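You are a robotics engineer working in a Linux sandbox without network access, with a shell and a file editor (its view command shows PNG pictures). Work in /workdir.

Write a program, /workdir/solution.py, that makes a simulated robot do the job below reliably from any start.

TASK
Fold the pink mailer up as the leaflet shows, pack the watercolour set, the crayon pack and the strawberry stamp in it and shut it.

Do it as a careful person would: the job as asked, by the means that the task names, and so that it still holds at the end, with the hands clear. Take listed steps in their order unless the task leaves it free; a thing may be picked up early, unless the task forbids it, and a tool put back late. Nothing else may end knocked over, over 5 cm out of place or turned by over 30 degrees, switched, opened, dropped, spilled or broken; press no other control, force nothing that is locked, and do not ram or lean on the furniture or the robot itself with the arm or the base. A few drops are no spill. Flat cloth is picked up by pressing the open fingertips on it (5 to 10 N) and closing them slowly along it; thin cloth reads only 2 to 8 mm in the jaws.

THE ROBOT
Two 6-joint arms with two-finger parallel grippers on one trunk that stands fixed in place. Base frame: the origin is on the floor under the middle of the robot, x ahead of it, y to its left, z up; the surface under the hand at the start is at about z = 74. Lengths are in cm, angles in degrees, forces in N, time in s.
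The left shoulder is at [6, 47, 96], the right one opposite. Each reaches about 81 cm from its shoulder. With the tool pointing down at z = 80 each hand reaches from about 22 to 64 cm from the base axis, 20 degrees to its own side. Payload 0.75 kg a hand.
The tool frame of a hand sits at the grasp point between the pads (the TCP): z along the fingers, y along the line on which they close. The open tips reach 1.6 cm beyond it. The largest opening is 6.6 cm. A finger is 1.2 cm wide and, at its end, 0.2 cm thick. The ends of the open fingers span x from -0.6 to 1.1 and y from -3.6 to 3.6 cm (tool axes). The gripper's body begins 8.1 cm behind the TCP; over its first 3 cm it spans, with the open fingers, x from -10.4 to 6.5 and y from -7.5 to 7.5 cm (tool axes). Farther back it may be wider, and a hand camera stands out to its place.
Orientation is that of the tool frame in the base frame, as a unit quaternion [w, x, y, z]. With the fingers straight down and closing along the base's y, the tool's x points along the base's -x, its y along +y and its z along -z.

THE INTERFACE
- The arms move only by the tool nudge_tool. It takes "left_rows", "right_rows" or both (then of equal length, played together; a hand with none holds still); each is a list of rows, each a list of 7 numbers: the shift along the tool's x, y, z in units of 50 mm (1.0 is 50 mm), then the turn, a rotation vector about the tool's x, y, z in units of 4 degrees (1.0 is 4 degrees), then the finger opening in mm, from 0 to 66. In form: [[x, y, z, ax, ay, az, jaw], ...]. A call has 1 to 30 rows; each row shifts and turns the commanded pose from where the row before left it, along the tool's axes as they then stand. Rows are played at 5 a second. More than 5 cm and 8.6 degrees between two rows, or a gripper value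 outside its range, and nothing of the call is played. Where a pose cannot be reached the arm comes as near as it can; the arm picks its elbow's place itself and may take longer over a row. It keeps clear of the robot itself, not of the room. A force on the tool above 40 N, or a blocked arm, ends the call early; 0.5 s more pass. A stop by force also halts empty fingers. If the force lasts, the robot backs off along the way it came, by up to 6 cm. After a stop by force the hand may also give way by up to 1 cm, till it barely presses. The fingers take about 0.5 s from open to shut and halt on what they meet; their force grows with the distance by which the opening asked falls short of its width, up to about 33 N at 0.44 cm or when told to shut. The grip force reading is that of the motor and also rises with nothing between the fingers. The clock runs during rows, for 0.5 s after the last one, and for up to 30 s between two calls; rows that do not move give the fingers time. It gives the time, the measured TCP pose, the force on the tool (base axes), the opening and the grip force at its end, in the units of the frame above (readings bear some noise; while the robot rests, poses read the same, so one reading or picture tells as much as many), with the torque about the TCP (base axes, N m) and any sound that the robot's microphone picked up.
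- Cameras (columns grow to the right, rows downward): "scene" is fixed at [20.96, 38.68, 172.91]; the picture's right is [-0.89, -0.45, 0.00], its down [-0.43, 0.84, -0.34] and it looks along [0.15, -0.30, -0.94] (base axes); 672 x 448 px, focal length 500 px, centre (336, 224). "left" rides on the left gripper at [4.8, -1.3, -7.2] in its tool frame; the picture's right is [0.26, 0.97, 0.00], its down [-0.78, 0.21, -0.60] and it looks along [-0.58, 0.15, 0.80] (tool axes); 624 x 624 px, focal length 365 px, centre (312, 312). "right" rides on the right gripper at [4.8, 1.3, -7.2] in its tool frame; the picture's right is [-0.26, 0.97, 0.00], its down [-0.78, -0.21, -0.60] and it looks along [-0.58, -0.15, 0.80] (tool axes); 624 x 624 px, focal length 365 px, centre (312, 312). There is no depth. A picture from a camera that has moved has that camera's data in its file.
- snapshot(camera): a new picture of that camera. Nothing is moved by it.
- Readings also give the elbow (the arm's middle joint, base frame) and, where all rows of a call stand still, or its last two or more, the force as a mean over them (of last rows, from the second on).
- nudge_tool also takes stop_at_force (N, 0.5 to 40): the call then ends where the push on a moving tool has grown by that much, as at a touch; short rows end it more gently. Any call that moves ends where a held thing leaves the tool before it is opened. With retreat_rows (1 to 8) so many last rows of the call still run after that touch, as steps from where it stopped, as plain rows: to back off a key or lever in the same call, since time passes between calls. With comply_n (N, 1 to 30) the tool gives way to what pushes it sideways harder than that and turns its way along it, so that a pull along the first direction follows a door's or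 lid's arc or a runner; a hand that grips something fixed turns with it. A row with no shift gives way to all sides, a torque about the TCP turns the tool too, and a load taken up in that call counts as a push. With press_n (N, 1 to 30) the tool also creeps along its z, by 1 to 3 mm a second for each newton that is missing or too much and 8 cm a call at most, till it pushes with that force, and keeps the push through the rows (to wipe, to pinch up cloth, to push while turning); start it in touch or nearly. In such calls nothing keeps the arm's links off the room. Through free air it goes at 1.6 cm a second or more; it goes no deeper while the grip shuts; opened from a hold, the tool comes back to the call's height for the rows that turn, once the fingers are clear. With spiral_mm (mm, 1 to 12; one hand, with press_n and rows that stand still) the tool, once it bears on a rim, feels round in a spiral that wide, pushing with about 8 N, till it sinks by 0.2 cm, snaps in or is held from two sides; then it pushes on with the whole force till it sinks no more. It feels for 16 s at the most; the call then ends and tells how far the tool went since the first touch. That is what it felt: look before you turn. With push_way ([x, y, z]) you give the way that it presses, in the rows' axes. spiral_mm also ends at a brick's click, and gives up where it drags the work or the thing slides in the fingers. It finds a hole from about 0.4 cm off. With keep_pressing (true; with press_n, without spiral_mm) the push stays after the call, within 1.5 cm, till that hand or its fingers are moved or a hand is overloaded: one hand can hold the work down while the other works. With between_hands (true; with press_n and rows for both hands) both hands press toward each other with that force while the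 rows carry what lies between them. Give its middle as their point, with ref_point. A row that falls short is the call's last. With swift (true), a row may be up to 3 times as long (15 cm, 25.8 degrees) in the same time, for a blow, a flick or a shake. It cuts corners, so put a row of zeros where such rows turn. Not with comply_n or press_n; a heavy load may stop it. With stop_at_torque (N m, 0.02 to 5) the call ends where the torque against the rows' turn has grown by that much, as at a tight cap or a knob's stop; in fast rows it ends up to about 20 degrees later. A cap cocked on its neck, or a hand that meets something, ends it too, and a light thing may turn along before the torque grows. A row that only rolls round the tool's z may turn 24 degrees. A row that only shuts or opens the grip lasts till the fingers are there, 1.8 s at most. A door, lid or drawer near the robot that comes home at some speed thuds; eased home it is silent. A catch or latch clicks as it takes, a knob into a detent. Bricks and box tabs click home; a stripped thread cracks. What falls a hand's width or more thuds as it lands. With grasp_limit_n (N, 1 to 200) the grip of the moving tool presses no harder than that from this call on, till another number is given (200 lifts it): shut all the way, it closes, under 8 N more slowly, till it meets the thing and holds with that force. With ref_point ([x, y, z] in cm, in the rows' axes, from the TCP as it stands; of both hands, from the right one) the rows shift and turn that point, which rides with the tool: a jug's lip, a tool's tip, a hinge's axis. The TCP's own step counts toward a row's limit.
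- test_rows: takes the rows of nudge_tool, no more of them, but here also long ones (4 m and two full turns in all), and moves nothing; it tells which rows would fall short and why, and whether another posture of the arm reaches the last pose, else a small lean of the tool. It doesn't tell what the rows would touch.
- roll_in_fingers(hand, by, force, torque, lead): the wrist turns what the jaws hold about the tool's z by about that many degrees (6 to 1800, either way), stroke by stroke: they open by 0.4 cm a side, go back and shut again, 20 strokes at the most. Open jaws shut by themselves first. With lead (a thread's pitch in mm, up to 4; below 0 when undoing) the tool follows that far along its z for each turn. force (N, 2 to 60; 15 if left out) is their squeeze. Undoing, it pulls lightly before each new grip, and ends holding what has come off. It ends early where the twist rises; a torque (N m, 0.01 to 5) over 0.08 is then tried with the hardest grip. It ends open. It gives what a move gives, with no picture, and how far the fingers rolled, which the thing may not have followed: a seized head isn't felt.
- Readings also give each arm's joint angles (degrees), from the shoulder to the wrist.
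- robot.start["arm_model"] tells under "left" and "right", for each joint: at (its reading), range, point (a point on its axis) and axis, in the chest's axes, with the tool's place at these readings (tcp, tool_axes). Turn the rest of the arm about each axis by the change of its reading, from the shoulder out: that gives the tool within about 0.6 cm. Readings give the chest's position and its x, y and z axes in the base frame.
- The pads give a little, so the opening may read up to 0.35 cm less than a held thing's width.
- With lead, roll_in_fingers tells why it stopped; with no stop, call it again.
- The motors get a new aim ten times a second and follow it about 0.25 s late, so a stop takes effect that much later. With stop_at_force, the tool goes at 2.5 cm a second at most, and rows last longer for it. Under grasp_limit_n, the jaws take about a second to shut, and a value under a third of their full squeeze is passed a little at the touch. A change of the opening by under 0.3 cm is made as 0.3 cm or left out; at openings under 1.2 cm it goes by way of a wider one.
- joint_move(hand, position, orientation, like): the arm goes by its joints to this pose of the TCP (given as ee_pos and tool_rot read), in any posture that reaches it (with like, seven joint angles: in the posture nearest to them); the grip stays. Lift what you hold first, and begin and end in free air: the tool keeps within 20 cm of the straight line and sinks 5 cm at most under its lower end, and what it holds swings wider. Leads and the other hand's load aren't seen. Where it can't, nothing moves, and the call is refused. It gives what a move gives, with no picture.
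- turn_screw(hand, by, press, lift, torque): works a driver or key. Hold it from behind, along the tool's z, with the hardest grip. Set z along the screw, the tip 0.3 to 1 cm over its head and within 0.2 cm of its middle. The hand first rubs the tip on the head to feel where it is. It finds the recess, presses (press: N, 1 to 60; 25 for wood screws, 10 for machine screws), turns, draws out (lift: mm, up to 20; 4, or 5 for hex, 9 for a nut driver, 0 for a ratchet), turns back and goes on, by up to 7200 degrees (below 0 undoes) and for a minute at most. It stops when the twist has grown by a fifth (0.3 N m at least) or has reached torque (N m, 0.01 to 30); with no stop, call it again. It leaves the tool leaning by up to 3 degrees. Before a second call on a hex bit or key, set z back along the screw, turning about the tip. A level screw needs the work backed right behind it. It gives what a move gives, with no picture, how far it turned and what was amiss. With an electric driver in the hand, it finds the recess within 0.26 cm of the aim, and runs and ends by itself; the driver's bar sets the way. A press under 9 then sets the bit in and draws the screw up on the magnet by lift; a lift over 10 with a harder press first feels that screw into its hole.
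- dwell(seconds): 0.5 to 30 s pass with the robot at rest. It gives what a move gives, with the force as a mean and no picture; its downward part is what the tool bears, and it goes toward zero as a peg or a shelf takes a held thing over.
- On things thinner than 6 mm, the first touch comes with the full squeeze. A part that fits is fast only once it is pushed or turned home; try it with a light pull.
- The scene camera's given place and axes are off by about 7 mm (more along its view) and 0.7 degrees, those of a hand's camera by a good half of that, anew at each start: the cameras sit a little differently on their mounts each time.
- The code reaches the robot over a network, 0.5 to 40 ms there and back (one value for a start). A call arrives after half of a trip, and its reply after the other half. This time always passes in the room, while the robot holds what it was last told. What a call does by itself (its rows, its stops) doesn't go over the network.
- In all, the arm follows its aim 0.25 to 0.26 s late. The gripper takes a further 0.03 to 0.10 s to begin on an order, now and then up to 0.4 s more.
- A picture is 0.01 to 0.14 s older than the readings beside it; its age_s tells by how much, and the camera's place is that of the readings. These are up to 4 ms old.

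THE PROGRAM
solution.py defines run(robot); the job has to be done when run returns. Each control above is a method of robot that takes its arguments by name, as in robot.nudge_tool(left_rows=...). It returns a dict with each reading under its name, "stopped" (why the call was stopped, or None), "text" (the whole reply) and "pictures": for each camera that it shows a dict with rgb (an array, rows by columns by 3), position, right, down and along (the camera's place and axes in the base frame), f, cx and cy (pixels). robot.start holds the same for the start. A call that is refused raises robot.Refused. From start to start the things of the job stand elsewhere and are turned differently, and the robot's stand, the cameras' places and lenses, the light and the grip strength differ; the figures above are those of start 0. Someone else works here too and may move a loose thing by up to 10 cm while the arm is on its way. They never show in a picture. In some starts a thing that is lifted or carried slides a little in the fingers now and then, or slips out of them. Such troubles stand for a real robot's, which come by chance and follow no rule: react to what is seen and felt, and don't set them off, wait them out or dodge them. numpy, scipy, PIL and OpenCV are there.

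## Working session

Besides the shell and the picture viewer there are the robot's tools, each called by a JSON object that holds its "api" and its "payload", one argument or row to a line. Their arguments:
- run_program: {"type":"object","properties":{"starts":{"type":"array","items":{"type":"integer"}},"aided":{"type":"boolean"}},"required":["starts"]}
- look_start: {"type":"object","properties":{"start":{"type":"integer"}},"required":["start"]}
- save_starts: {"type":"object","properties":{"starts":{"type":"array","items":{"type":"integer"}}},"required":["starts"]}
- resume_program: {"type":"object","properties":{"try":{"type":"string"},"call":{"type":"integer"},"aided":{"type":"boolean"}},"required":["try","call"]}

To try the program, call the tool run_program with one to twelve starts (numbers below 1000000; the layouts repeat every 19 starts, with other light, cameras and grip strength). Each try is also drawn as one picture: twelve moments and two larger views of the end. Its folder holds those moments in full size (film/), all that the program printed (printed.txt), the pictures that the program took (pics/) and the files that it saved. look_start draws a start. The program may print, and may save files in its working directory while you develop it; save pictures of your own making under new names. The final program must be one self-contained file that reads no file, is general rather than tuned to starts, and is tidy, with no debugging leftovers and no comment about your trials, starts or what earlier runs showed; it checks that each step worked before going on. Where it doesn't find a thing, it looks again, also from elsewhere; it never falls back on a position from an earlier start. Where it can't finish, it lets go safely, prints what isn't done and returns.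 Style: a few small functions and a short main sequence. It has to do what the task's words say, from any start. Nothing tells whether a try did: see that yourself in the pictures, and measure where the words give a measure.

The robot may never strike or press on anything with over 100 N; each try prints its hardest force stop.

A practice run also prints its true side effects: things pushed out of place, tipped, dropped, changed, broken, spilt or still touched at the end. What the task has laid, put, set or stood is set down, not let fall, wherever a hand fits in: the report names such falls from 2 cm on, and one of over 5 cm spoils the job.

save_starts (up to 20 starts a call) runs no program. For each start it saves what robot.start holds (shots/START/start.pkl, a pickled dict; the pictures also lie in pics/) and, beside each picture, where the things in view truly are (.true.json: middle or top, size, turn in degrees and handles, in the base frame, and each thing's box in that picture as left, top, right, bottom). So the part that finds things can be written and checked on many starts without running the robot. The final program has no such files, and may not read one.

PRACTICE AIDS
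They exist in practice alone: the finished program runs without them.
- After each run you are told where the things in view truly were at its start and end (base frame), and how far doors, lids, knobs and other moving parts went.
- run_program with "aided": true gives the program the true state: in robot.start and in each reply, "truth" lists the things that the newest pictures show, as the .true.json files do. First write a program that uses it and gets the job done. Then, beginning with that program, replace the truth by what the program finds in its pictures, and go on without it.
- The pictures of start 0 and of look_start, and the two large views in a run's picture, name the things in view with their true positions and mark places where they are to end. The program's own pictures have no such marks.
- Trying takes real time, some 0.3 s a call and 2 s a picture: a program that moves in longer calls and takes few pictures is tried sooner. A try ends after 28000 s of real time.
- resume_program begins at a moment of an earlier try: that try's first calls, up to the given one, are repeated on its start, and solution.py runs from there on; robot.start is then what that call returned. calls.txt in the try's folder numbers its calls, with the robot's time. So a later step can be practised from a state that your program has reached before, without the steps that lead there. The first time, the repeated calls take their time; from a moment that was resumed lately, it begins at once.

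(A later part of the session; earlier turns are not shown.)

```bash
cd /workdir; cat src/d_setup.py src/f_pack.py src/g_shut.py src/h_main.py
```

```text
# ---------------------------------------------------------------- getting ready and looking

PLACE = ("x", "y", "yaw")


def park(rig, *arms):
    rig.play({arm: arm.sweep(PARKED, OPEN) for arm in arms})


def way_out(arm, pose):
    """Poses that lead the hand back from this one and out to its own side, in front of the lid."""
    back = pose.backed(12 if pose.tool[2, 2] > -0.95 else 7).shifted(Z)
    return [back, back.shifted(vec(-3, 9 * arm.side, 3))]


def back_off(rig, *arms):
    """Take the hands off whatever they hold or press on."""
    paths = {}
    for arm in arms:
        if not arm.parked():
            loose = arm.goal().shifted(0)._replace(jaw=arm.jaw or min(10 * arm.width + 28, OPEN))
            paths[arm] = [loose, loose, loose.shifted(1.5 * Z), *way_out(arm, loose)]
    for count in (5, 4, 3):
        with suppress(Trouble):
            return paths and rig.move({arm: path[:count] for arm, path in paths.items()}, 1.5)


def let_go(rig, *arms):
    busy = [arm for arm in arms if not arm.parked()]
    if busy:
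        back_off(rig, *busy)
        park(rig, *busy)


def viewpoint(arm, target, heading, lean, facing, distance):
    """Joint readings at which the hand's camera, turned toward `facing`, looks at the target; or None."""
    tool = axes(leaning(heading, lean), rot(Z, facing) @ Y)
    mirror = vec(1, arm.side, 1)
    p = target - tool @ (CAMERA_AXES[:, 2] * mirror * distance + CAMERA_PLACE * mirror)
    return arm.joints(p, tool) if p[2] > TABLE + 8 and min(p[0], p[0] - 14 * tool[0, 2]) > 30 else None


def survey(rig, arm, mailer, count=7):
    """Pictures of the flat blank from postures that differ as much as possible."""
    origin, turn = mailer.frame()
    target = origin + turn @ vec(6, 0, 0)
    options = [viewpoint(arm, target, heading, lean, facing, distance)
               for heading in range(0, 360, 45) for lean in (10, 25, 40) for facing in range(0, 360, 30)
               for distance in (24, 30, 36)]
    options = np.array([q for q in options if q is not None and abs(q[3]) < 60 and 30 < q[4] and abs(q[5]) < 150
                        and (forward(arm.side, q)[1] @ CAMERA_AXES[:, 2])[2] < -0.75 and forward(arm.side, q)[0][0] < 50])
    weight = vec(2, 1, 1, 1.5, 1, 0.5)
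    chosen = [options[np.argmin(np.abs((options - options.mean(0)) * weight).sum(1))]]
    while len(chosen) < count:
        chosen.append(options[np.argmax(np.min([np.linalg.norm((options - q) * weight, axis=1) for q in chosen], 0))])
    views = []
    for q in sorted(chosen, key=lambda q: -q[5]) + [PARKED]:
        rig.play({arm: arm.sweep(q, OPEN)})
        views.append(View(rig, arm))
    return views


def get_ready(rig):
    """Find the blank and calibrate arms and cameras on it."""
    for _ in range(3):
        park(rig, *rig.arms)
        scene = View(rig)
        mailer = find_blank(scene) or find_blank(View(rig, rig.left)) or find_blank(View(rig, rig.right))
        if mailer:
            fit_mailer([scene], mailer, {"x": 2, "y": 2, "yaw": 3}, (8, 4))
            views = [scene] + survey(rig, rig.left, mailer) + survey(rig, rig.right, mailer)
            moved = np.sum(scene.votes() * View(rig).votes() < 0) > 0.1 * scene.silhouette(mailer).sum()
            print("changed", np.sum(scene.votes() * View(rig).votes() < 0) / scene.silhouette(mailer).sum())  #DEV
            if not moved and calibrate(rig, mailer, views):
                return mailer
    raise Trouble("the flat mailer can't be made out")


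def look(rig, mailer, *creases):
    """Update the mailer's place and folds from the scene camera and those of parked hands; `creases` may be anywhere."""
    views = [View(rig)] + [View(rig, arm) for arm in rig.arms if arm.parked()]
    record(rig, mailer, views, creases)  #DEV
    seek(views[0], mailer)
    spread = {name: 6 for name in mailer.loose if mailer.state[name] or name in creases}
    scan(views, mailer, {name: np.arange(-12, 112, 6) for name in spread if name in creases})
    spread.update(x=0.6, y=0.6, yaw=1.5)
    for steps in (np.arange(-3, 4), np.arange(-2, 3) / 2):
        scan(views, mailer, {name: mailer.state[name] + steps * step for name, step in spread.items()})
    errors = fit_mailer(views, mailer, spread, (8, 5, 4))
    report(rig, mailer, views, errors, [k for k in spread if k in PANELS])  #DEV


# ---------------------------------------------------------------- packing

BOARD = TABLE + 0.9
HANDY = vec(42, -26, 0)  # where the right hand works with the most room
BESIDE = vec(36, -24, TABLE + 9)  # on the way from the board to the mailer
RED, YELLOW, GREEN, BLUE = 0, 53, 120, 218  # hues


class Thing(NamedTuple):
    name: str
    size: tuple  # length, width, height
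    hue: float
    patch: tuple  # size of what shows that hue
    spot: tuple  # u, v and the heading of its length in the mailer


THINGS = (Thing("watercolour set", (11, 5, 1.6), BLUE, (11, 5, 1.6), (0, 1.2, 0)),
          Thing("crayon pack", (9.2, 5.4, 1.7), YELLOW, (9.2, 5.4, 1.7), (0, -5.1, 0)),
          Thing("strawberry stamp", (4.5, 4.5, 1.8), RED, (2.6, 2.6, 0), (-1.9, 6.4, -90)))


def hue_plan(view, hue, middle, reach, scale):
    """Seen from above at the height of `middle`: 1 on what has this hue, 0 on other print, glare and the robot, else below 0."""
    h, s, v = cv2.split(cv2.cvtColor(view.plan(view.rgb, middle[2], middle, reach, scale).astype(np.float32), cv2.COLOR_RGB2HSV))
    own = (np.abs(wrap(h - hue)) < (30 if hue == GREEN else 10)) & (s > 0.6) & (v > 40)
    own = cv2.morphologyEx(own.astype(np.uint8), cv2.MORPH_CLOSE, np.ones((int(0.8 * scale) * 2 + 1,) * 2))
    return np.where(own, 1, np.where((s > 0.7) | (s < 0.12) | (v < 55), 0, -0.5)).astype(np.float32)


def locate(views, thing, guess, reach, headings=range(0, 180, 3), scale=8):
    """Seek a thing round a guess at its top's middle. Gives that point, its heading and how well it matches."""
    rim = 7
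    plans = [hue_plan(view, thing.hue, guess, reach + rim, scale) for view in views]
    box = np.array([(a, b, c) for a in (-0.5, 0.5) for b in (-0.5, 0.5) for c in (0, -1)]) * thing.patch
    best = guess, 0, 0
    for heading in headings:
        match, area = 0, 0
        for view, plan in zip(views, plans):
            rays = guess + box @ rot(Z, heading).T - view.place
            corners = view.place + rays * (guess[2] - view.place[2]) / rays[:, 2:] - guess + rim
            shape = np.zeros((2 * rim * scale + 1,) * 2, np.float32)
            cv2.fillConvexPoly(shape, cv2.convexHull(np.round(corners[:, 1::-1] * scale * 8).astype(np.int32)), 1, shift=3)
            halo = cv2.dilate(shape, np.ones((scale + 1,) * 2)) - shape
            match, area = match + cv2.matchTemplate(plan, shape - 0.5 * halo, cv2.TM_CCORR), area + shape.sum()
        _, score, _, (column, row) = cv2.minMaxLoc(match)
        if score / area > best[2]:
            best = guess + vec(row / scale - reach, column / scale - reach, 0), heading, score / area
    return best


def find(rig, thing):
    """Where a thing lies, roughly: the scene camera looks first, then the right hand's from several places."""
    arm = rig.right
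    for place in (None, (34, -24), (34, -40), (48, -32), (46, -18), (30, -8)):
        if place:
            rig.approach({arm: [Pose(vec(*place, 104), axes(leaning(0, 25), Y), OPEN)] * 2})
        top, heading, match = locate([View(rig, place and arm)], thing, vec(42, -15, BOARD + thing.size[2]), 40,
                                     range(0, 180, 10), 3)
        print("find", thing.name, top.round(1), heading, round(match, 2))  #DEV
        if match > 0.28:
            return top, heading
    raise Trouble(f"the {thing.name} isn't in view")


def inspect(views, thing, top):
    """From close by: the middle of the thing's top and its heading, or None where it isn't there."""
    top, heading, match = locate(views, thing, top, 4)
    print("inspect", top.round(2), heading, round(match, 2))  #DEV
    if match < 0.55:
        return None
    if thing.hue == RED:  # the berry is printed off the middle and askew; its leaves tell how
        berry, leaves = (np.argwhere(hue_plan(views[-1], hue, top, 2.5, 10) > 0.5) / 10 - 2.5 for hue in (RED, GREEN))
        if len(leaves) > 30:
            way = leaves.mean(0) - berry.mean(0)
            top, heading = top + vec(*berry.mean(0) + 0.28 * way, 0), np.degrees(np.arctan2(way[1], way[0])) - 109
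    beside = top + np.outer((-1, 1), level(heading + 90)) * (thing.size[1] / 2 + 0.9) - thing.size[2] * Z
    red, _, blue = (sample(views[-1].rgb[..., i], views[-1].project(beside)) for i in range(3))
    return vec(*top[:2], (TABLE if np.all(blue > red) else BOARD) + thing.size[2]), heading


def holding(foot, heading, jaw):
    """The upright pose that holds a thing whose underside has its middle at `foot`."""
    return Pose(foot + 1.85 * Z - 0.7 * level(heading), axes(-Z, level(heading - 90)), jaw)


def grasp_heading(arm, thing, top, heading):
    """The best way round for the hand to take a thing, clear of the robot and the mailer; None if there is none."""
    options = []
    for turned in heading + np.arange(0, 360, 90 if thing.size[0] == thing.size[1] else 180):
        pose = holding(top - thing.size[2] * Z, turned, OPEN)
        if arm.at_ease(pose):
            options.append(((HAND_OUTLINE @ pose.tool[1]).max(), turned))
    return min(options)[1] if options else None


def drag_closer(rig, arm, thing, top, heading):
    """Draw a thing, with the fingertips on its top, to where the hand can take it."""
    way = unit((HANDY - top) * (1, 1, 0))
    distance = next(d for d in range(2, 40) if d == 39 or grasp_heading(arm, thing, top + way * d, heading) is not None)
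    fingers = -cos(28) * Z - sin(28) * way
    start = max((Pose(top - 1.3 * fingers, axes(fingers, s * np.cross(way, Z)), 25, -4 * Z) for s in (1, -1)),
                key=lambda pose: (arm.joints(*pose.shifted(12 * Z)[:2]) is not None, pose.tool[1, 1]))
    rig.approach({arm: [start.shifted(12 * Z), start.shifted(1.5 * Z)]})
    rig.move({arm: [start.shifted(0), start, start._replace(p=start.p + way * (distance + 2))]}, 0.5)
    let_go(rig, arm)


def pick(rig, arm, thing):
    """Find a thing, take it and lift it. Gives a picture of it in the jaws, or None if it isn't there."""
    top, heading = find(rig, thing)
    turned = grasp_heading(arm, thing, top, heading)
    if turned is None:
        return drag_closer(rig, arm, thing, top, heading)
    grip, views = holding(top - thing.size[2] * Z, turned, OPEN), []
    for height, aside in ((14, -1), (7, 2)):
        rig.approach({arm: [grip.shifted(height * Z + aside * level(turned))] * 2})
        views.append(View(rig, arm))
    seen = inspect(views, thing, top)
    if seen is None:
        return None
    top, heading = seen
    turned += wrap(heading - turned, 90 if thing.size[0] == thing.size[1] else 180)
    grip = holding(top - thing.size[2] * Z, turned, OPEN)
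    rig.move({arm: [grip.shifted(5 * Z), grip.shifted(2.5 * Z)]})
    arm.learn()
    rig.move({arm: [grip]}, 0.5)
    where(rig, rig.m, "around", arm)  #DEV
    rig.move({arm: [grip._replace(jaw=SHUT)] * 3})
    print("width", arm.width)  #DEV
    if abs(arm.width - thing.size[1]) > 0.5:
        return rig.move({arm: [grip, grip, grip.shifted(8 * Z)]})
    taken = View(rig, arm)
    rig.move({arm: [grip._replace(jaw=SHUT).shifted(8 * Z)]})
    return taken


def slippage(before, after, thing):
    """How far the print of a held thing has shifted along the tool's x between two pictures."""
    def colours(view, shift):
        p, tool = forward(view.arm.side, view.read + view.arm.offset)
        x, y = np.mgrid[-2:2:0.1, -1.8:1.8:0.1].reshape(2, -1)
        pixels = view.project(p + np.c_[x + 0.7 + shift, y, np.full_like(x, 1.85 - thing.size[2])] @ tool.T)
        rgb = np.array([sample(view.rgb[..., i], pixels) for i in range(3)])
        return (rgb - rgb.min(0)) / (np.ptp(rgb, axis=0) + 30)

    return min(np.arange(-2, 2.1, 0.1), key=lambda shift: np.abs(colours(after, shift) - colours(before, 0)).mean())


def put(rig, arm, mailer, thing, taken):
    """Set the thing in the jaws down on its spot in the mailer."""
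    origin, turn = mailer.frame()
    u, v, heading = thing.spot + vec(0, 0, mailer.state["yaw"])

    def at(u, height, slid=0.0, jaw=SHUT):
        return holding(origin + turn @ vec(u, v, height) - slid * level(heading), heading, jaw)

    rig.approach({arm: [holding(BESIDE, thing.spot[2], SHUT), at(u - 2, 9), at(u - 1, 8.5)]})
    slid = slippage(taken, View(rig, arm), thing)
    print("in hand", round(slid, 2), arm.width)  #DEV
    if arm.width > thing.size[1] - 0.5:
        rig.move({arm: [at(u, 8, slid), at(u, 3, slid), at(u, CARD - 0.15, slid)]}, 0.5)
        where(rig, mailer, "down", arm)  #DEV
        height, jaw = arm.pose()[0][2] - at(u, 0).p[2], min(10 * arm.width + 9, OPEN)
        rig.move({arm: [at(u, height, slid), *[at(u, height, slid, jaw)] * 3, at(u, 8, slid, jaw), at(u - 2, 9, slid, OPEN)]})


def packed(rig, arm, mailer, thing):
    """Look into the mailer from above: does the thing lie in it?"""
    origin, turn = mailer.frame()
    above = Pose(origin + turn @ vec(-2.5, 0, 14), turn @ axes(leaning(0, 15), -Y), OPEN)
    rig.approach({arm: [above] * 2})
    top, _, match = locate([View(rig, arm)], thing, origin + (CARD + thing.size[2]) * Z, 10, range(0, 180, 6), 5)
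    print("packed", (turn.T @ (top - origin)).round(1), round(match, 2)); items(rig, mailer)  #DEV
    rig.move({arm: [above.shifted(vec(-2, -14, 2))]}, 2)
    return match > 0.4 and np.all(np.abs(turn.T @ (top - origin))[:2] < (HALF_DEPTH - 1.5, HALF_WIDTH - 2))


def pack(rig, mailer, thing):
    """Move a thing into the mailer, again if need be, till the hand's camera shows it there."""
    arm, carried = rig.right, False
    for _ in range(8):
        try:
            bring(rig, mailer, FOR_PACKING)
            let_go(rig, *rig.arms)
            taken = pick(rig, arm, thing)
            if taken:
                carried = True
                put(rig, arm, mailer, thing, taken)
        except Trouble as trouble:
            print("Starting over:", trouble)
            failed(rig, trouble)  #DEV
            let_go(rig, arm)
        done = carried and packed(rig, arm, mailer, thing)
        park(rig, arm)
        look(rig, mailer)
        if done:
            return
    raise Trouble(f"the {thing.name} can't be packed")


# ---------------------------------------------------------------- shutting

def crease_tuck(rig, arm, mailer, angle=112):
    """Pinch the tuck flap from the side and roll it over."""
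    def grip(turned, jaw=SHUT):
        return mailer.but({"tuck": turned}).pinch("tuck", (29.1, 8.3 * arm.side), level(-100 * arm.side), Z * arm.side, jaw)

    start, rest = mailer.state["tuck"], 0.52 * angle
    bear_down(rig, rig.other(arm), mailer)
    rig.approach({arm: [grip(start, 50).backed(12), grip(start, 50).backed(5)]})
    rig.move({arm: [grip(start, 50), *[grip(start)] * 3]})
    rig.move({arm: [grip(turned) for turned in np.linspace(start, angle, 9)]})
    rig.wait(2)
    rig.move({arm: [grip(turned) for turned in np.linspace(angle, rest, 4)] + [grip(rest, 40), grip(rest, 40).backed(10)]})
    mailer.state["tuck"] = rest


def fold_wing(rig, arm, mailer, angle=168):
    """Push a wing round with the front finger till the jaws squeeze it against the lid."""
    s = arm.side

    def push(turned, off=0.15):
        turn, shift = mailer.but({**dict.fromkeys(PLACE, 0), ("wing", s): turned}).placements()["wing", s]
        point = shift + turn @ vec(18.8, 14 * s, -off * (turned < 140)) - TABLE * Z
        return mailer.touch(point, leaning(-90 * s, 78), -X * s, np.interp(turned, (110, 180), (OPEN, 5)), s)

    start = np.clip(mailer.state["wing", s] - 10, 0, 70)
    bear_down(rig, rig.other(arm), mailer)
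    rig.approach({arm: [push(start, 2).backed(12), push(start, 2).backed(4)]})
    rig.move({arm: [push(start, 2)] + [push(turned) for turned in np.linspace(start, angle, 14)]}, 0.7)
    rig.wait(4)
    rig.move({arm: [push(turned) for turned in np.linspace(angle, 80, 7)] + [push(80).backed(10)]})
    mailer.state["wing", s] = 92


def close_lid(rig, arm, mailer):
    """Squeeze the corner of lid and tuck flap from the side, lead the flap in behind the front wall and press the lid home."""
    s, inward = arm.side, -arm.side * mailer.frame()[1][:, 1]

    def corner(lid, tuck, off=0.0, load=0.0):
        placed = mailer.but({"lid": lid, "tuck": tuck}).placements()
        on_flap, apex, on_lid = (placed[name][1] + placed[name][0] @ vec(u, 7.3 * s, 0)
                                 for name, u in (("tuck", 29.5), ("lid", 26.15), ("lid", 22.8)))
        into = unit(on_flap + on_lid - 2 * apex)
        tool = axes(cos(23) * inward + sin(23) * into, (on_flap - on_lid) * s)
        return Pose((on_flap + on_lid) / 2 - off * into - tool @ vec(-0.35, 0, 1.6), tool,
                    min(10 * np.linalg.norm(on_flap - on_lid), OPEN), -load * Z)

    def on_top(height, load=0):
        return mailer.touch((-2.5, 7.3 * s, height), leaning(-90 * s, 58), -X * s, OPEN, -s, (0, 0, -load))

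    lid, tuck = mailer.state["lid"], mailer.state["tuck"]
    let_go(rig, rig.other(arm))
    rig.approach({arm: [corner(lid, tuck, 2).backed(8), corner(lid, tuck, 1.5)]})
    rig.move({arm: [corner(lid, tuck), corner(lid, 80, 0, 1.5), corner(lid + 3, 100, 0, 3), corner(lid + 8, 118, 0, 3)]}, 0.4)
    truth(rig, "wrapped", None); where(rig, mailer, rig.reply.get("right_finger_force"), arm)  #DEV
    rig.move({arm: [corner(angle, 118, 0, 2.5) for angle in np.linspace(lid + 8, 50, 6)]}, 0.6)
    truth(rig, "over", None); where(rig, mailer, rig.reply.get("right_finger_force"), arm)  #DEV
    rig.move({arm: [corner(angle, 118, 0, 2.5) for angle in (60, 72)]}, 0.5)
    truth(rig, "in", None); where(rig, mailer, "", arm)  #DEV
    rig.move({arm: [on_top(9.2, 1.5)]}, 0.4)
    truth(rig, "taken", None); where(rig, mailer, "", arm)  #DEV
    rig.move({arm: [on_top(7.1, 2), on_top(7, 7)]}, 0.4)
    rig.wait(8)
    truth(rig, "pressed", None); where(rig, mailer, "", arm)  #DEV
    rig.move({arm: [on_top(7.3), on_top(10), on_top(16).backed(8)]})
    mailer.state.update(lid=90, tuck=90)


# ---------------------------------------------------------------- the job

EAR_IN = 62
# Places (x, y, yaw) of the mailer at which both hands reach what they need.
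FOR_WING, FOR_WALLS, FOR_RIGHT, FOR_LEFT = (28.5, 12.5, -6), (41, 12.5, -1), (35, 11.5, -6), (42, 0.5, 15)
FOR_PACKING, FOR_LID = (32, 0, 25), (39, 0, 0)

# Where, with which hand, what to do, and how far which creases have to stay folded after it.
FOLDING = (
    (FOR_WING, "left", pry_wing, {("wing", 1): 38}),
    (FOR_WING, "left", start_back_wall, {"back": 28}),
    (FOR_WALLS, "left", pry_front_wall, {"front": 12}),
    (FOR_WALLS, "left", push_front_wall, {"front": 74}),
    (FOR_WALLS, "left", swing_back_wall, {"back": 70}),
    (FOR_WALLS, "left", turn_ears, {("front ear", 1): EAR_IN, ("back ear", 1): EAR_IN}),
    (FOR_WALLS, "right", turn_ears, {("front ear", -1): EAR_IN, ("back ear", -1): EAR_IN}),
    (FOR_RIGHT, "right", kink_flap, {("inner", -1): 11}),
    (FOR_RIGHT, "right", lift_flap, {("outer", -1): 18}),
    (FOR_RIGHT, "right", roll_side, {("top", -1): 65, ("tabs", -1): 2}),
    (FOR_LEFT, "left", kink_flap, {("inner", 1): 11}),
    (FOR_LEFT, "left", lift_flap, {("outer", 1): 18}),
    (FOR_LEFT, "left", roll_side, {("top", 1): 65, ("tabs", 1): 2}))
SHUTTING = (
    (FOR_LID, "left", fold_wing, {("wing", 1): 84}),
    (FOR_LID, "right", crease_tuck, {"tuck": 45}),
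    (FOR_LID, "right", fold_wing, {("wing", -1): 84}),
    (FOR_LID, "right", close_lid, {"lid": 84}))


def fold(rig, mailer, place, hand, action, wanted):
    """Do one step of the leaflet, again if need be, till the cameras show that it holds."""
    arm = getattr(rig, hand)
    for tries in range(5):
        if all(mailer.state[name] >= angle for name, angle in wanted.items()):
            return
        if tries == 4:
            raise Trouble(f"{action.__name__.replace('_', ' ')} with the {hand} hand doesn't work")
        try:
            bring(rig, mailer, place)
            back_off(rig, arm)
            action(rig, arm, mailer)
            park(rig, arm)
        except Trouble as trouble:
            print("Starting over:", trouble)
            failed(rig, trouble)  #DEV
            let_go(rig, *rig.arms)
        look(rig, mailer, *wanted)


def run(robot):
    rig, left_to_do = Rig(robot), "folding, packing and shutting"
    try:
        mailer = get_ready(rig)
        for step in FOLDING:
            fold(rig, mailer, *step)
        left_to_do = "packing and shutting"
        for thing in THINGS:
            pack(rig, mailer, thing)
        left_to_do = "shutting"
        for step in SHUTTING:
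            fold(rig, mailer, *step)
        print("The mailer is folded, packed and shut.")
    except (Trouble, robot.Refused) as trouble:
        print(f"Not done: {left_to_do}, because {trouble}")
    with suppress(Trouble, robot.Refused):
        let_go(rig, *rig.arms)
```

```bash
cd /workdir; cat src/c_vision.py; cat build.sh go.sh sum.sh last.sh
```

```text
# ---------------------------------------------------------------- the mailer's shape

CARD = 0.3  # thickness
HALF_DEPTH, HALF_WIDTH, HEIGHT = 6.65, 10.83, 6.8


def mirrored(half):
    return half + [(u, -v) for u, v in reversed(half)]


def panel_table():
    """name: (parent, point on its crease, crease axis for folding up, outline in the flat blank)."""
    panels = {
        "base": (None, (0, 0), X, mirrored([(-6.65, 10.83), (6.65, 10.83)])),
        "front": ("base", (-6.65, 0), Y, mirrored([(-13.3, 1.2), (-13.3, 10.5), (-6.65, 10.5)]) + [(-12.4, 0)]),
        "back": ("base", (6.65, 0), -Y, mirrored([(6.65, 10.5), (13.45, 10.5)])),
        "lid": ("back", (13.45, 0), -Y, mirrored([(13.45, 9.7), (26.15, 9.7)])),
        "tuck": ("lid", (26.15, 0), -Y, mirrored([(26.15, 9.23), (30.5, 9.23), (31.9, 8.65), (32.5, 7.27)])),
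    }
    ear = [(6.85, 10.5), (6.9, 16.65), (11.77, 16.65), (13.07, 14.1), (13.25, 10.5)]
    wing = [(13.6, 9.7), (14.5, 11.97), (15.95, 13.5), (17.8, 14.8), (19.3, 15.53), (23.7, 15.53), (25.7, 9.7)]
    for s in (1, -1):
        for name, parent, v, outline in (
                ("front ear", "front", 10.5, [(-u, v) for u, v in ear]),
                ("back ear", "back", 10.5, ear),
                ("wing", "lid", 9.7, wing),
                ("outer", "base", 10.83, [(-6.7, 10.83), (-6.7, 17.65), (6.7, 17.65), (6.7, 10.83)]),
                ("top", ("outer", s), 17.65, [(-6.4, 17.65), (-6.4, 18.34), (6.4, 18.34), (6.4, 17.65)]),
                ("inner", ("top", s), 18.34, [(-6.35, 18.34), (-6.1, 24.87), (6.1, 24.87), (6.35, 18.34)])):
            panels[name, s] = (parent, (0, s * v), s * X, [(a, s * b) for a, b in outline])
    return {name: (parent, vec(*point, CARD / 2), axis, np.array([(u, v, CARD / 2) for u, v in outline]))
            for name, (parent, point, axis, outline) in panels.items()}


PANELS = panel_table()
SLOTS = [np.array([(u + a, v + b, CARD / 2) for a, b in ((-1.35, -0.2), (1.35, -0.2), (1.35, 0.2), (-1.35, 0.2))])
         for u in (-3.4, 3.4) for v in (-10.14, 10.14)]


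class Mailer:
    """Where the mailer lies, how far each crease is folded and how many tabs of each side have clicked home."""

    def __init__(self, x, y, yaw):
        self.state = {"x": x, "y": y, "yaw": yaw, ("tabs", 1): 0, ("tabs", -1): 0, **{name: 0.0 for name in PANELS}}
        self.loose = list(PANELS)[1:]  # the creases that no tab locks yet

    def but(self, changes):
        """The same mailer with some entries of its state changed."""
        other = Mailer(0, 0, 0)
        other.state = {**self.state, **changes}
        return other

    def frame(self):
        return vec(self.state["x"], self.state["y"], TABLE), rot(Z, self.state["yaw"])

    def placements(self):
        """name: (turn, shift) that take a panel from the flat blank to the base frame."""
        origin, turn = self.frame()
        placed = {None: (turn, origin)}
        for name, (parent, point, axis, _) in PANELS.items():
            turn, shift = placed[parent]
            fold = turn @ rot(axis, self.state[name])
            placed[name] = fold, shift + turn @ point - fold @ point
        return placed

    def touch(self, point, z, y, jaw=SHUT, finger=0, push=(0, 0, 0)):
        """The pose with a fingertip (1 or -1 along y; 0: their middle) resting on a point; all in the mailer's frame."""
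        origin, turn = self.frame()
        tool = turn @ axes(z, y)
        tip = tool @ vec(0.25, finger * jaw / 20, 1.6) - Z * (np.abs(tool[2, :2]) @ (0.6, 0.2))
        return Pose(origin + turn @ point - tip, tool, jaw, turn @ push)

    def pinch(self, name, point, z, y, jaw=SHUT):
        """The pose with the TCP at a point (u, v) of a panel; point and tool axes are given as in the flat blank."""
        turn, shift = self.placements()[name]
        return Pose(shift + turn @ vec(*point, CARD / 2), turn @ axes(z, y), jaw)

    def outlines(self):
        """The corners of the panels, then those of the slots."""
        placed = self.placements()
        shapes = [(name, panel[3]) for name, panel in PANELS.items()] + [("base", slot) for slot in SLOTS]
        return [outline @ placed[name][0].T + placed[name][1] for name, outline in shapes]

    def edge_points(self):
        corners = np.vstack(self.outlines())
        return corners[EDGE_FROM] + (corners[EDGE_TO] - corners[EDGE_FROM]) * EDGE_SHARE[:, None]


def edge_samples(spacing=0.6):
    """For points spread along all edges: the corners they lie between and how far along."""
    samples, first = [], 0
    for outline in Mailer(0, 0, 0).outlines():
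        for i, j in zip(range(len(outline)), np.roll(range(len(outline)), -1)):
            n = int(np.linalg.norm(outline[j] - outline[i]) / spacing)
            samples += [(first + i, first + j, (k + 0.5) / n) for k in range(n if n > 1 else 0)]
        first += len(outline)
    return (np.array(column) for column in zip(*samples))


EDGE_FROM, EDGE_TO, EDGE_SHARE = edge_samples()


# ---------------------------------------------------------------- pictures

CAMERA_PLACE = vec(4.82, -1.27, -7.22)  # of the left hand, in its tool frame; the right one is mirrored
CAMERA_AXES = axes(vec(-0.578, 0.152, 0.802), vec(-0.775, 0.204, -0.597))


class View:
    """A picture, and the calibrated camera that took it."""

    def __init__(self, rig, arm=None):
        name = arm.name if arm else "scene"
        reply = rig.robot.snapshot(camera=name)
        picture = reply["pictures"][name]
        rig.truth = self.truth = reply.get("truth")  #DEV
        self.rig, self.arm, self.rgb, self.f = rig, arm, picture["rgb"], picture["f"]
        self.centre = vec(picture["cx"], picture["cy"]) - 0.5
        self.given = np.array(picture["position"]), axes(picture["along"], np.array(picture["down"]))
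        self.read = arm.read.copy() if arm else None
        self.aim()

    def aim(self):
        """Work out the camera's true place and axes from the present calibration."""
        if self.arm:
            mirror = vec(1, self.arm.side, 1)
            p, tool = forward(self.arm.side, self.read + self.arm.offset)
            self.place = p + tool @ (CAMERA_PLACE * mirror + self.arm.mount[:3])
            self.axes = tool @ from_rotvec(self.arm.mount[3:]) @ (
                CAMERA_AXES * mirror[:, None] * vec(self.arm.side, 1, 1))
        else:
            self.place = self.given[0] + self.rig.scene_mount[:3]
            self.axes = from_rotvec(self.rig.scene_mount[3:]) @ self.given[1]

    def depth(self, points):
        return (points - self.place) @ self.axes[:, 2]

    def project(self, points):
        seen = (points - self.place) @ self.axes
        return seen[..., :2] / np.maximum(seen[..., 2:], 0.5) * self.f + self.centre

    def colours(self):
        """How pink each pixel is (below 0: the blue table), and whether it shows something other than the robot."""
        r, g, b = cv2.split(cv2.GaussianBlur(self.rgb.astype(np.float32), (0, 0), 0.8))
        pink = np.minimum(r - g, r + b - 2 * g + 10) / (r + g + b + 60)
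        return pink, (r + g + b > 330) | (b - r > 0.09 * (r + g + b) + 12) | (pink > 0.075) & (r - g > 20)

    def votes(self):
        """1 where the picture is pink, 0 on the robot and -1 elsewhere."""
        pink, clear = self.colours()
        return np.where(pink > 0.04, 1, -1).astype(np.float32) * clear

    def plan(self, image, height, middle, reach, scale):
        """An image of this view as seen from above on a level plane: rows along x, columns along y."""
        ticks = np.arange(-reach * scale, reach * scale + 1) / scale
        x, y = np.meshgrid(ticks + middle[0], ticks + middle[1], indexing="ij")
        points = np.stack([x, y, np.full_like(x, height)], -1)
        pixels = np.where(self.depth(points)[..., None] > 1, self.project(points), -9).astype(np.float32)
        return cv2.remap(image, pixels[..., 0], pixels[..., 1], cv2.INTER_LINEAR)

    def silhouette(self, mailer):
        mask = np.zeros(self.rgb.shape[:2], np.uint8)
        for i, outline in enumerate(mailer.outlines()):
            if self.depth(outline).min() > 0.5 or i < len(PANELS):
                corners = np.clip(self.project(in_front(outline, self)), -3e3, 3e3)
                if len(corners) > 2 and (i < len(PANELS) or not mailer.state["front"]):
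                    cv2.fillPoly(mask, [np.round(corners * 8).astype(np.int32)], int(i < len(PANELS)), shift=3)
        return mask


def in_front(outline, view, near=2.0):
    """The part of a polygon that lies in front of the camera."""
    kept, depth = [], view.depth(outline) - near
    for a, b, da, db in zip(outline, np.roll(outline, -1, 0), depth, np.roll(depth, -1)):
        if da > 0:
            kept.append(a)
        if da * db < 0:
            kept.append(a + (b - a) * da / (da - db))
    return np.reshape(kept, (-1, 3))


def sample(image, pixels):
    return map_coordinates(image, [pixels[..., 1], pixels[..., 0]], order=1, output=np.float32)


def match_edges(view, mailer, reach):
    """Seek the mailer's outline within `reach` pixels of where it is expected: (samples, pixels, normals)."""
    corners, points = np.vstack(mailer.outlines()), mailer.edge_points()
    pixels = view.project(points)
    along = view.project(points + (corners[EDGE_TO] - corners[EDGE_FROM]) * 0.01) - pixels
    normals = along[:, ::-1] * vec(1, -1) / (np.linalg.norm(along, axis=1, keepdims=True) + 1e-9)
    mask = view.silhouette(mailer)
    sides = sample(mask, pixels - 2 * normals) - sample(mask, pixels + 2 * normals)
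    inside = np.all((pixels > 4) & (pixels < np.array(mask.shape[::-1]) - 5), axis=1)
    index = np.flatnonzero((np.abs(sides) > 0.7) & inside & (view.depth(points) > 3))
    normals = normals[index] * np.sign(sides[index])[:, None]
    steps = np.arange(-reach - 4, reach + 5)
    lines = pixels[index, None] + normals[:, None] * steps[:, None]
    pink, clear = (sample(image, lines) for image in view.colours())
    fits = (pink[:, 1:-7] > 0.045) & (clear[:, 1:-7] > 0.9) & (
        (pink[:, 7:-1] < 0.02) & (clear[:, 7:-1] > 0.9) | (pink[:, 6:-2] < 0.0) & (clear[:, 6:-2] > 0.9))
    drop = (pink[:, 2:-6] + pink[:, 3:-5] - pink[:, 5:-3] - pink[:, 6:-2]) / 2
    score = drop * fits / (1 + (steps[4:-4] / reach) ** 2)
    best, rows = np.clip(score.argmax(1), 1, 2 * reach - 1), np.arange(len(index))
    before, at, after = (np.maximum(drop[rows, best + k], 0) for k in (-1, 0, 1))
    shift = steps[4:-4][best] + (after - before) / (before + at + after + 1e-9)
    found = score.max(1) > 0.03
    return index[found], (pixels[index] + normals * shift[:, None])[found], normals[found]


def fit_edges(views, mailer, start, spread, apply, reaches, extra=lambda: ()):
    """Adjust values, which `apply` puts into effect, till the outline matches. Gives the pixel errors left."""
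    values = start
    for reach in reaches:
        apply(values)
        matches = [match_edges(view, mailer, reach) for view in views]

        def errors(trial):
            apply(trial)
            points = mailer.edge_points()
            return np.concatenate([((view.project(points[index]) - pixels) * normals).sum(1)
                                   for view, (index, pixels, normals) in zip(views, matches)])

        def cost(trial):
            e = errors(trial) / max(reach / 5, 1)
            return np.r_[np.sign(e) * np.sqrt(np.log1p(e * e)), (trial - start) / spread * 2, extra()]

        values = least_squares(cost, values, x_scale=spread, max_nfev=8).x
    return errors(values)


def fit_mailer(views, mailer, spread, reaches=(30, 18, 10, 6, 4)):
    """Refine those entries of the mailer's state that `spread` names, each uncertain by about that much."""
    def apply(values):
        mailer.state.update(zip(spread, values))

    start = vec(*(mailer.state[name] for name in spread))
    return fit_edges(views, mailer, start, vec(*spread.values()), apply, reaches)


def scan(views, mailer, choices):
    """Set entries of the state, one by one, to that choice with which the mailer covers the most pink and the least else."""
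    votes = [view.votes() for view in views]

    def merit(name, value):
        shapes = (view.silhouette(mailer.but({name: value})) for view in views)
        return sum(cv2.mean(vote, shape)[0] * cv2.countNonZero(shape) for vote, shape in zip(votes, shapes))

    for name, values in choices.items():
        mailer.state[name] = max(values, key=lambda value: merit(name, value) - 3 * abs(value - mailer.state[name]))


def seek(view, mailer, reach=80):
    """If the mailer's silhouette covers clearly more pink when shifted or turned, put it there."""
    votes, middle = np.pad(view.votes(), reach), mailer.frame()[0] + 4 * Z
    pixels_per_cm = (view.project(middle + np.array([X, Y])) - view.project(middle)).T
    shape = view.silhouette(mailer)
    best = (shape * view.votes()).sum() + 0.15 * shape.sum(), {}
    for yaw in mailer.state["yaw"] + np.arange(-60, 61, 6):
        shape = view.silhouette(mailer.but({"yaw": yaw})).astype(np.float32)
        _, score, _, pixel = cv2.minMaxLoc(cv2.matchTemplate(votes, shape, cv2.TM_CCORR))
        if score > best[0]:
            x, y = middle[:2] + np.linalg.solve(pixels_per_cm, vec(*pixel) - reach)
            best = score, {"x": x, "y": y, "yaw": yaw}
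    if best[1]: print("MOVED", np.round(list(best[1].values()), 1), np.round([mailer.state[k] for k in ("x", "y", "yaw")], 1))  #DEV
    mailer.state.update(best[1])


def find_blank(view):
    """Match the flat blank's shape against the pink in the scene picture."""
    scale, middle, reach = 2, (38, 5), 70
    pink, clear = view.colours()
    votes = view.plan(np.where(pink > 0.05, 1, -1).astype(np.float32) * clear, TABLE, middle, reach, scale)
    best = (0, None)
    for yaw in range(-180, 180, 3):
        shape = np.zeros((72 * scale + 1,) * 2, np.float32)
        for outline in Mailer(36, 36, yaw).outlines()[:len(PANELS)]:
            cv2.fillPoly(shape, [np.round(outline[:, 1::-1] * scale).astype(np.int32)], 1)
        shape = 2 * shape - cv2.dilate(shape, np.ones((9, 9)))
        _, score, _, (column, row) = cv2.minMaxLoc(cv2.matchTemplate(votes, shape, cv2.TM_CCORR))
        if score > best[0]:
            best = score, Mailer(middle[0] - reach + row / scale + 36, middle[1] - reach + column / scale + 36, yaw)
    return best[1] if best[0] > 600 * scale ** 2 else None


FINGERTIPS = np.array([[0.82, -3.3, 1.6], [0.82, 3.3, 1.6]])  # the corners next to the camera, with open jaws


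def find_fingertips(views):
    """The pixels of both fingertips: the fingers are what stays dark in all of one hand's pictures."""
    dark = cv2.GaussianBlur(np.max([view.rgb for view in views], axis=(0, 3)), (0, 0), 0.8) < 120
    rows, columns = np.nonzero(dark)
    pixels, side, found = np.c_[columns, rows].astype(float), views[0].arm.side, []
    for tip, way in zip(expected_fingertips(views[0])[::side], (vec(0.7 * side, -0.7), vec(-0.15 * side, -1))):
        near = pixels[np.linalg.norm(pixels - tip, axis=1) < 70]
        found.append(near[np.argsort(near @ way)[-3:]].mean(0) + way if len(near) > 3 else tip)
    return np.array(found[::side])


def expected_fingertips(view):
    p, tool = forward(view.arm.side, view.read + view.arm.offset)
    return view.project(p + FINGERTIPS @ tool.T)


def calibrate(rig, mailer, views):
    """Fit the joints' offsets, the cameras' mounts and the blank's place to pictures of the flat blank."""
    own = [[view for view in views if view.arm is arm] for arm in rig.arms]
    tips = [find_fingertips(group) for group in own]

    def apply(values):
        mailer.state.update(zip(("x", "y", "yaw"), values))
        (rig.scene_mount, rig.left.offset, rig.left.mount, rig.right.offset,
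         rig.right.mount) = values[3:].reshape(5, 6).copy()
        for view in views:
            view.aim()

    def tip_errors():
        return np.ravel([expected_fingertips(group[0]) - pixels for group, pixels in zip(own, tips)]) * 1.5

    start = np.r_[[mailer.state[name] for name in ("x", "y", "yaw")], np.zeros(30)]
    spread = np.r_[3, 3, 3, [0.7] * 6, [0.8, 0.6, 0.6, 3, 2, 4, *[0.35] * 6] * 2]
    errors = fit_edges(views, mailer, start, spread, apply, (70, 50, 35, 20, 10, 6, 4), tip_errors)
    print("calib", len(errors), np.median(np.abs(errors)).round(2), np.mean(np.abs(errors) < 2.5).round(2), "tips", (tip_errors() / 1.5).round(1), np.round([mailer.state[k] for k in ("x", "y", "yaw")], 2))  #DEV
    print(" offsets", *[a.offset.round(1) for a in rig.arms]); dump_views("views.pkl", views, mailer)  #DEV
    return len(errors) > 600 and np.mean(np.abs(errors) < 2.5) > 0.7

#!/bin/bash
# usage: build.sh exp.py  (dev build)   |  build.sh final
cd /workdir
if [ "$1" = final ]; then cat src/*.py | grep -v '#DEV$' > solution.py; else cat src/*.py dev/devlib.py $1 > solution.py; fi
cat src/*.py dev/devlib.py > dev/all.py
python3 -m py_compile solution.py
#!/bin/bash
# go.sh            : dev build that runs all steps from the start
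# go.sh TRY CALL FIRST [LAST] : dev build that resumes
cd /workdir
if [ -z "$1" ]; then ./build.sh dev/e32.py; else
printf "def run(robot):\n    rig, m = at(robot, '$1', $2)\n    steps(rig, m, $3, ${4:-99})\n" > dev/e_resume.py; ./build.sh dev/e_resume.py; fi
#!/bin/bash
# sum.sh TRY : one block per start with what went wrong
cd /workdir
for d in runs/$1_start*; do echo "## ${d#runs/} $(grep -c '^END' $d/log.txt) stages: $(awk '/^== /{if(n>e)printf "%s:%d ",s,n; s=$2; n=0; e=1} /^\[look\]/{n++} /\(slid\)/{n--} END{if(n>e)printf "%s:%d ",s,n}' $d/log.txt) $(grep '^\[look\]' $d/log.txt | tail -1 | cut -c8-120)"
grep -E '^(Starting|FAILED|MOVED|   at|Not done)|thud' $d/log.txt | cut -c1-170; grep -E 'Error|Traceback' $d/printed.txt; done
#!/bin/bash
# usage: last.sh [try-number] [lines]
d=$(ls -d /workdir/runs/${1}*/ | tail -1); echo $d; cat $d/log.txt | grep -v '^  aligned' | tail -n ${2:-400} | cut -c1-${3:-230}; tail -3 $d/printed.txt
```

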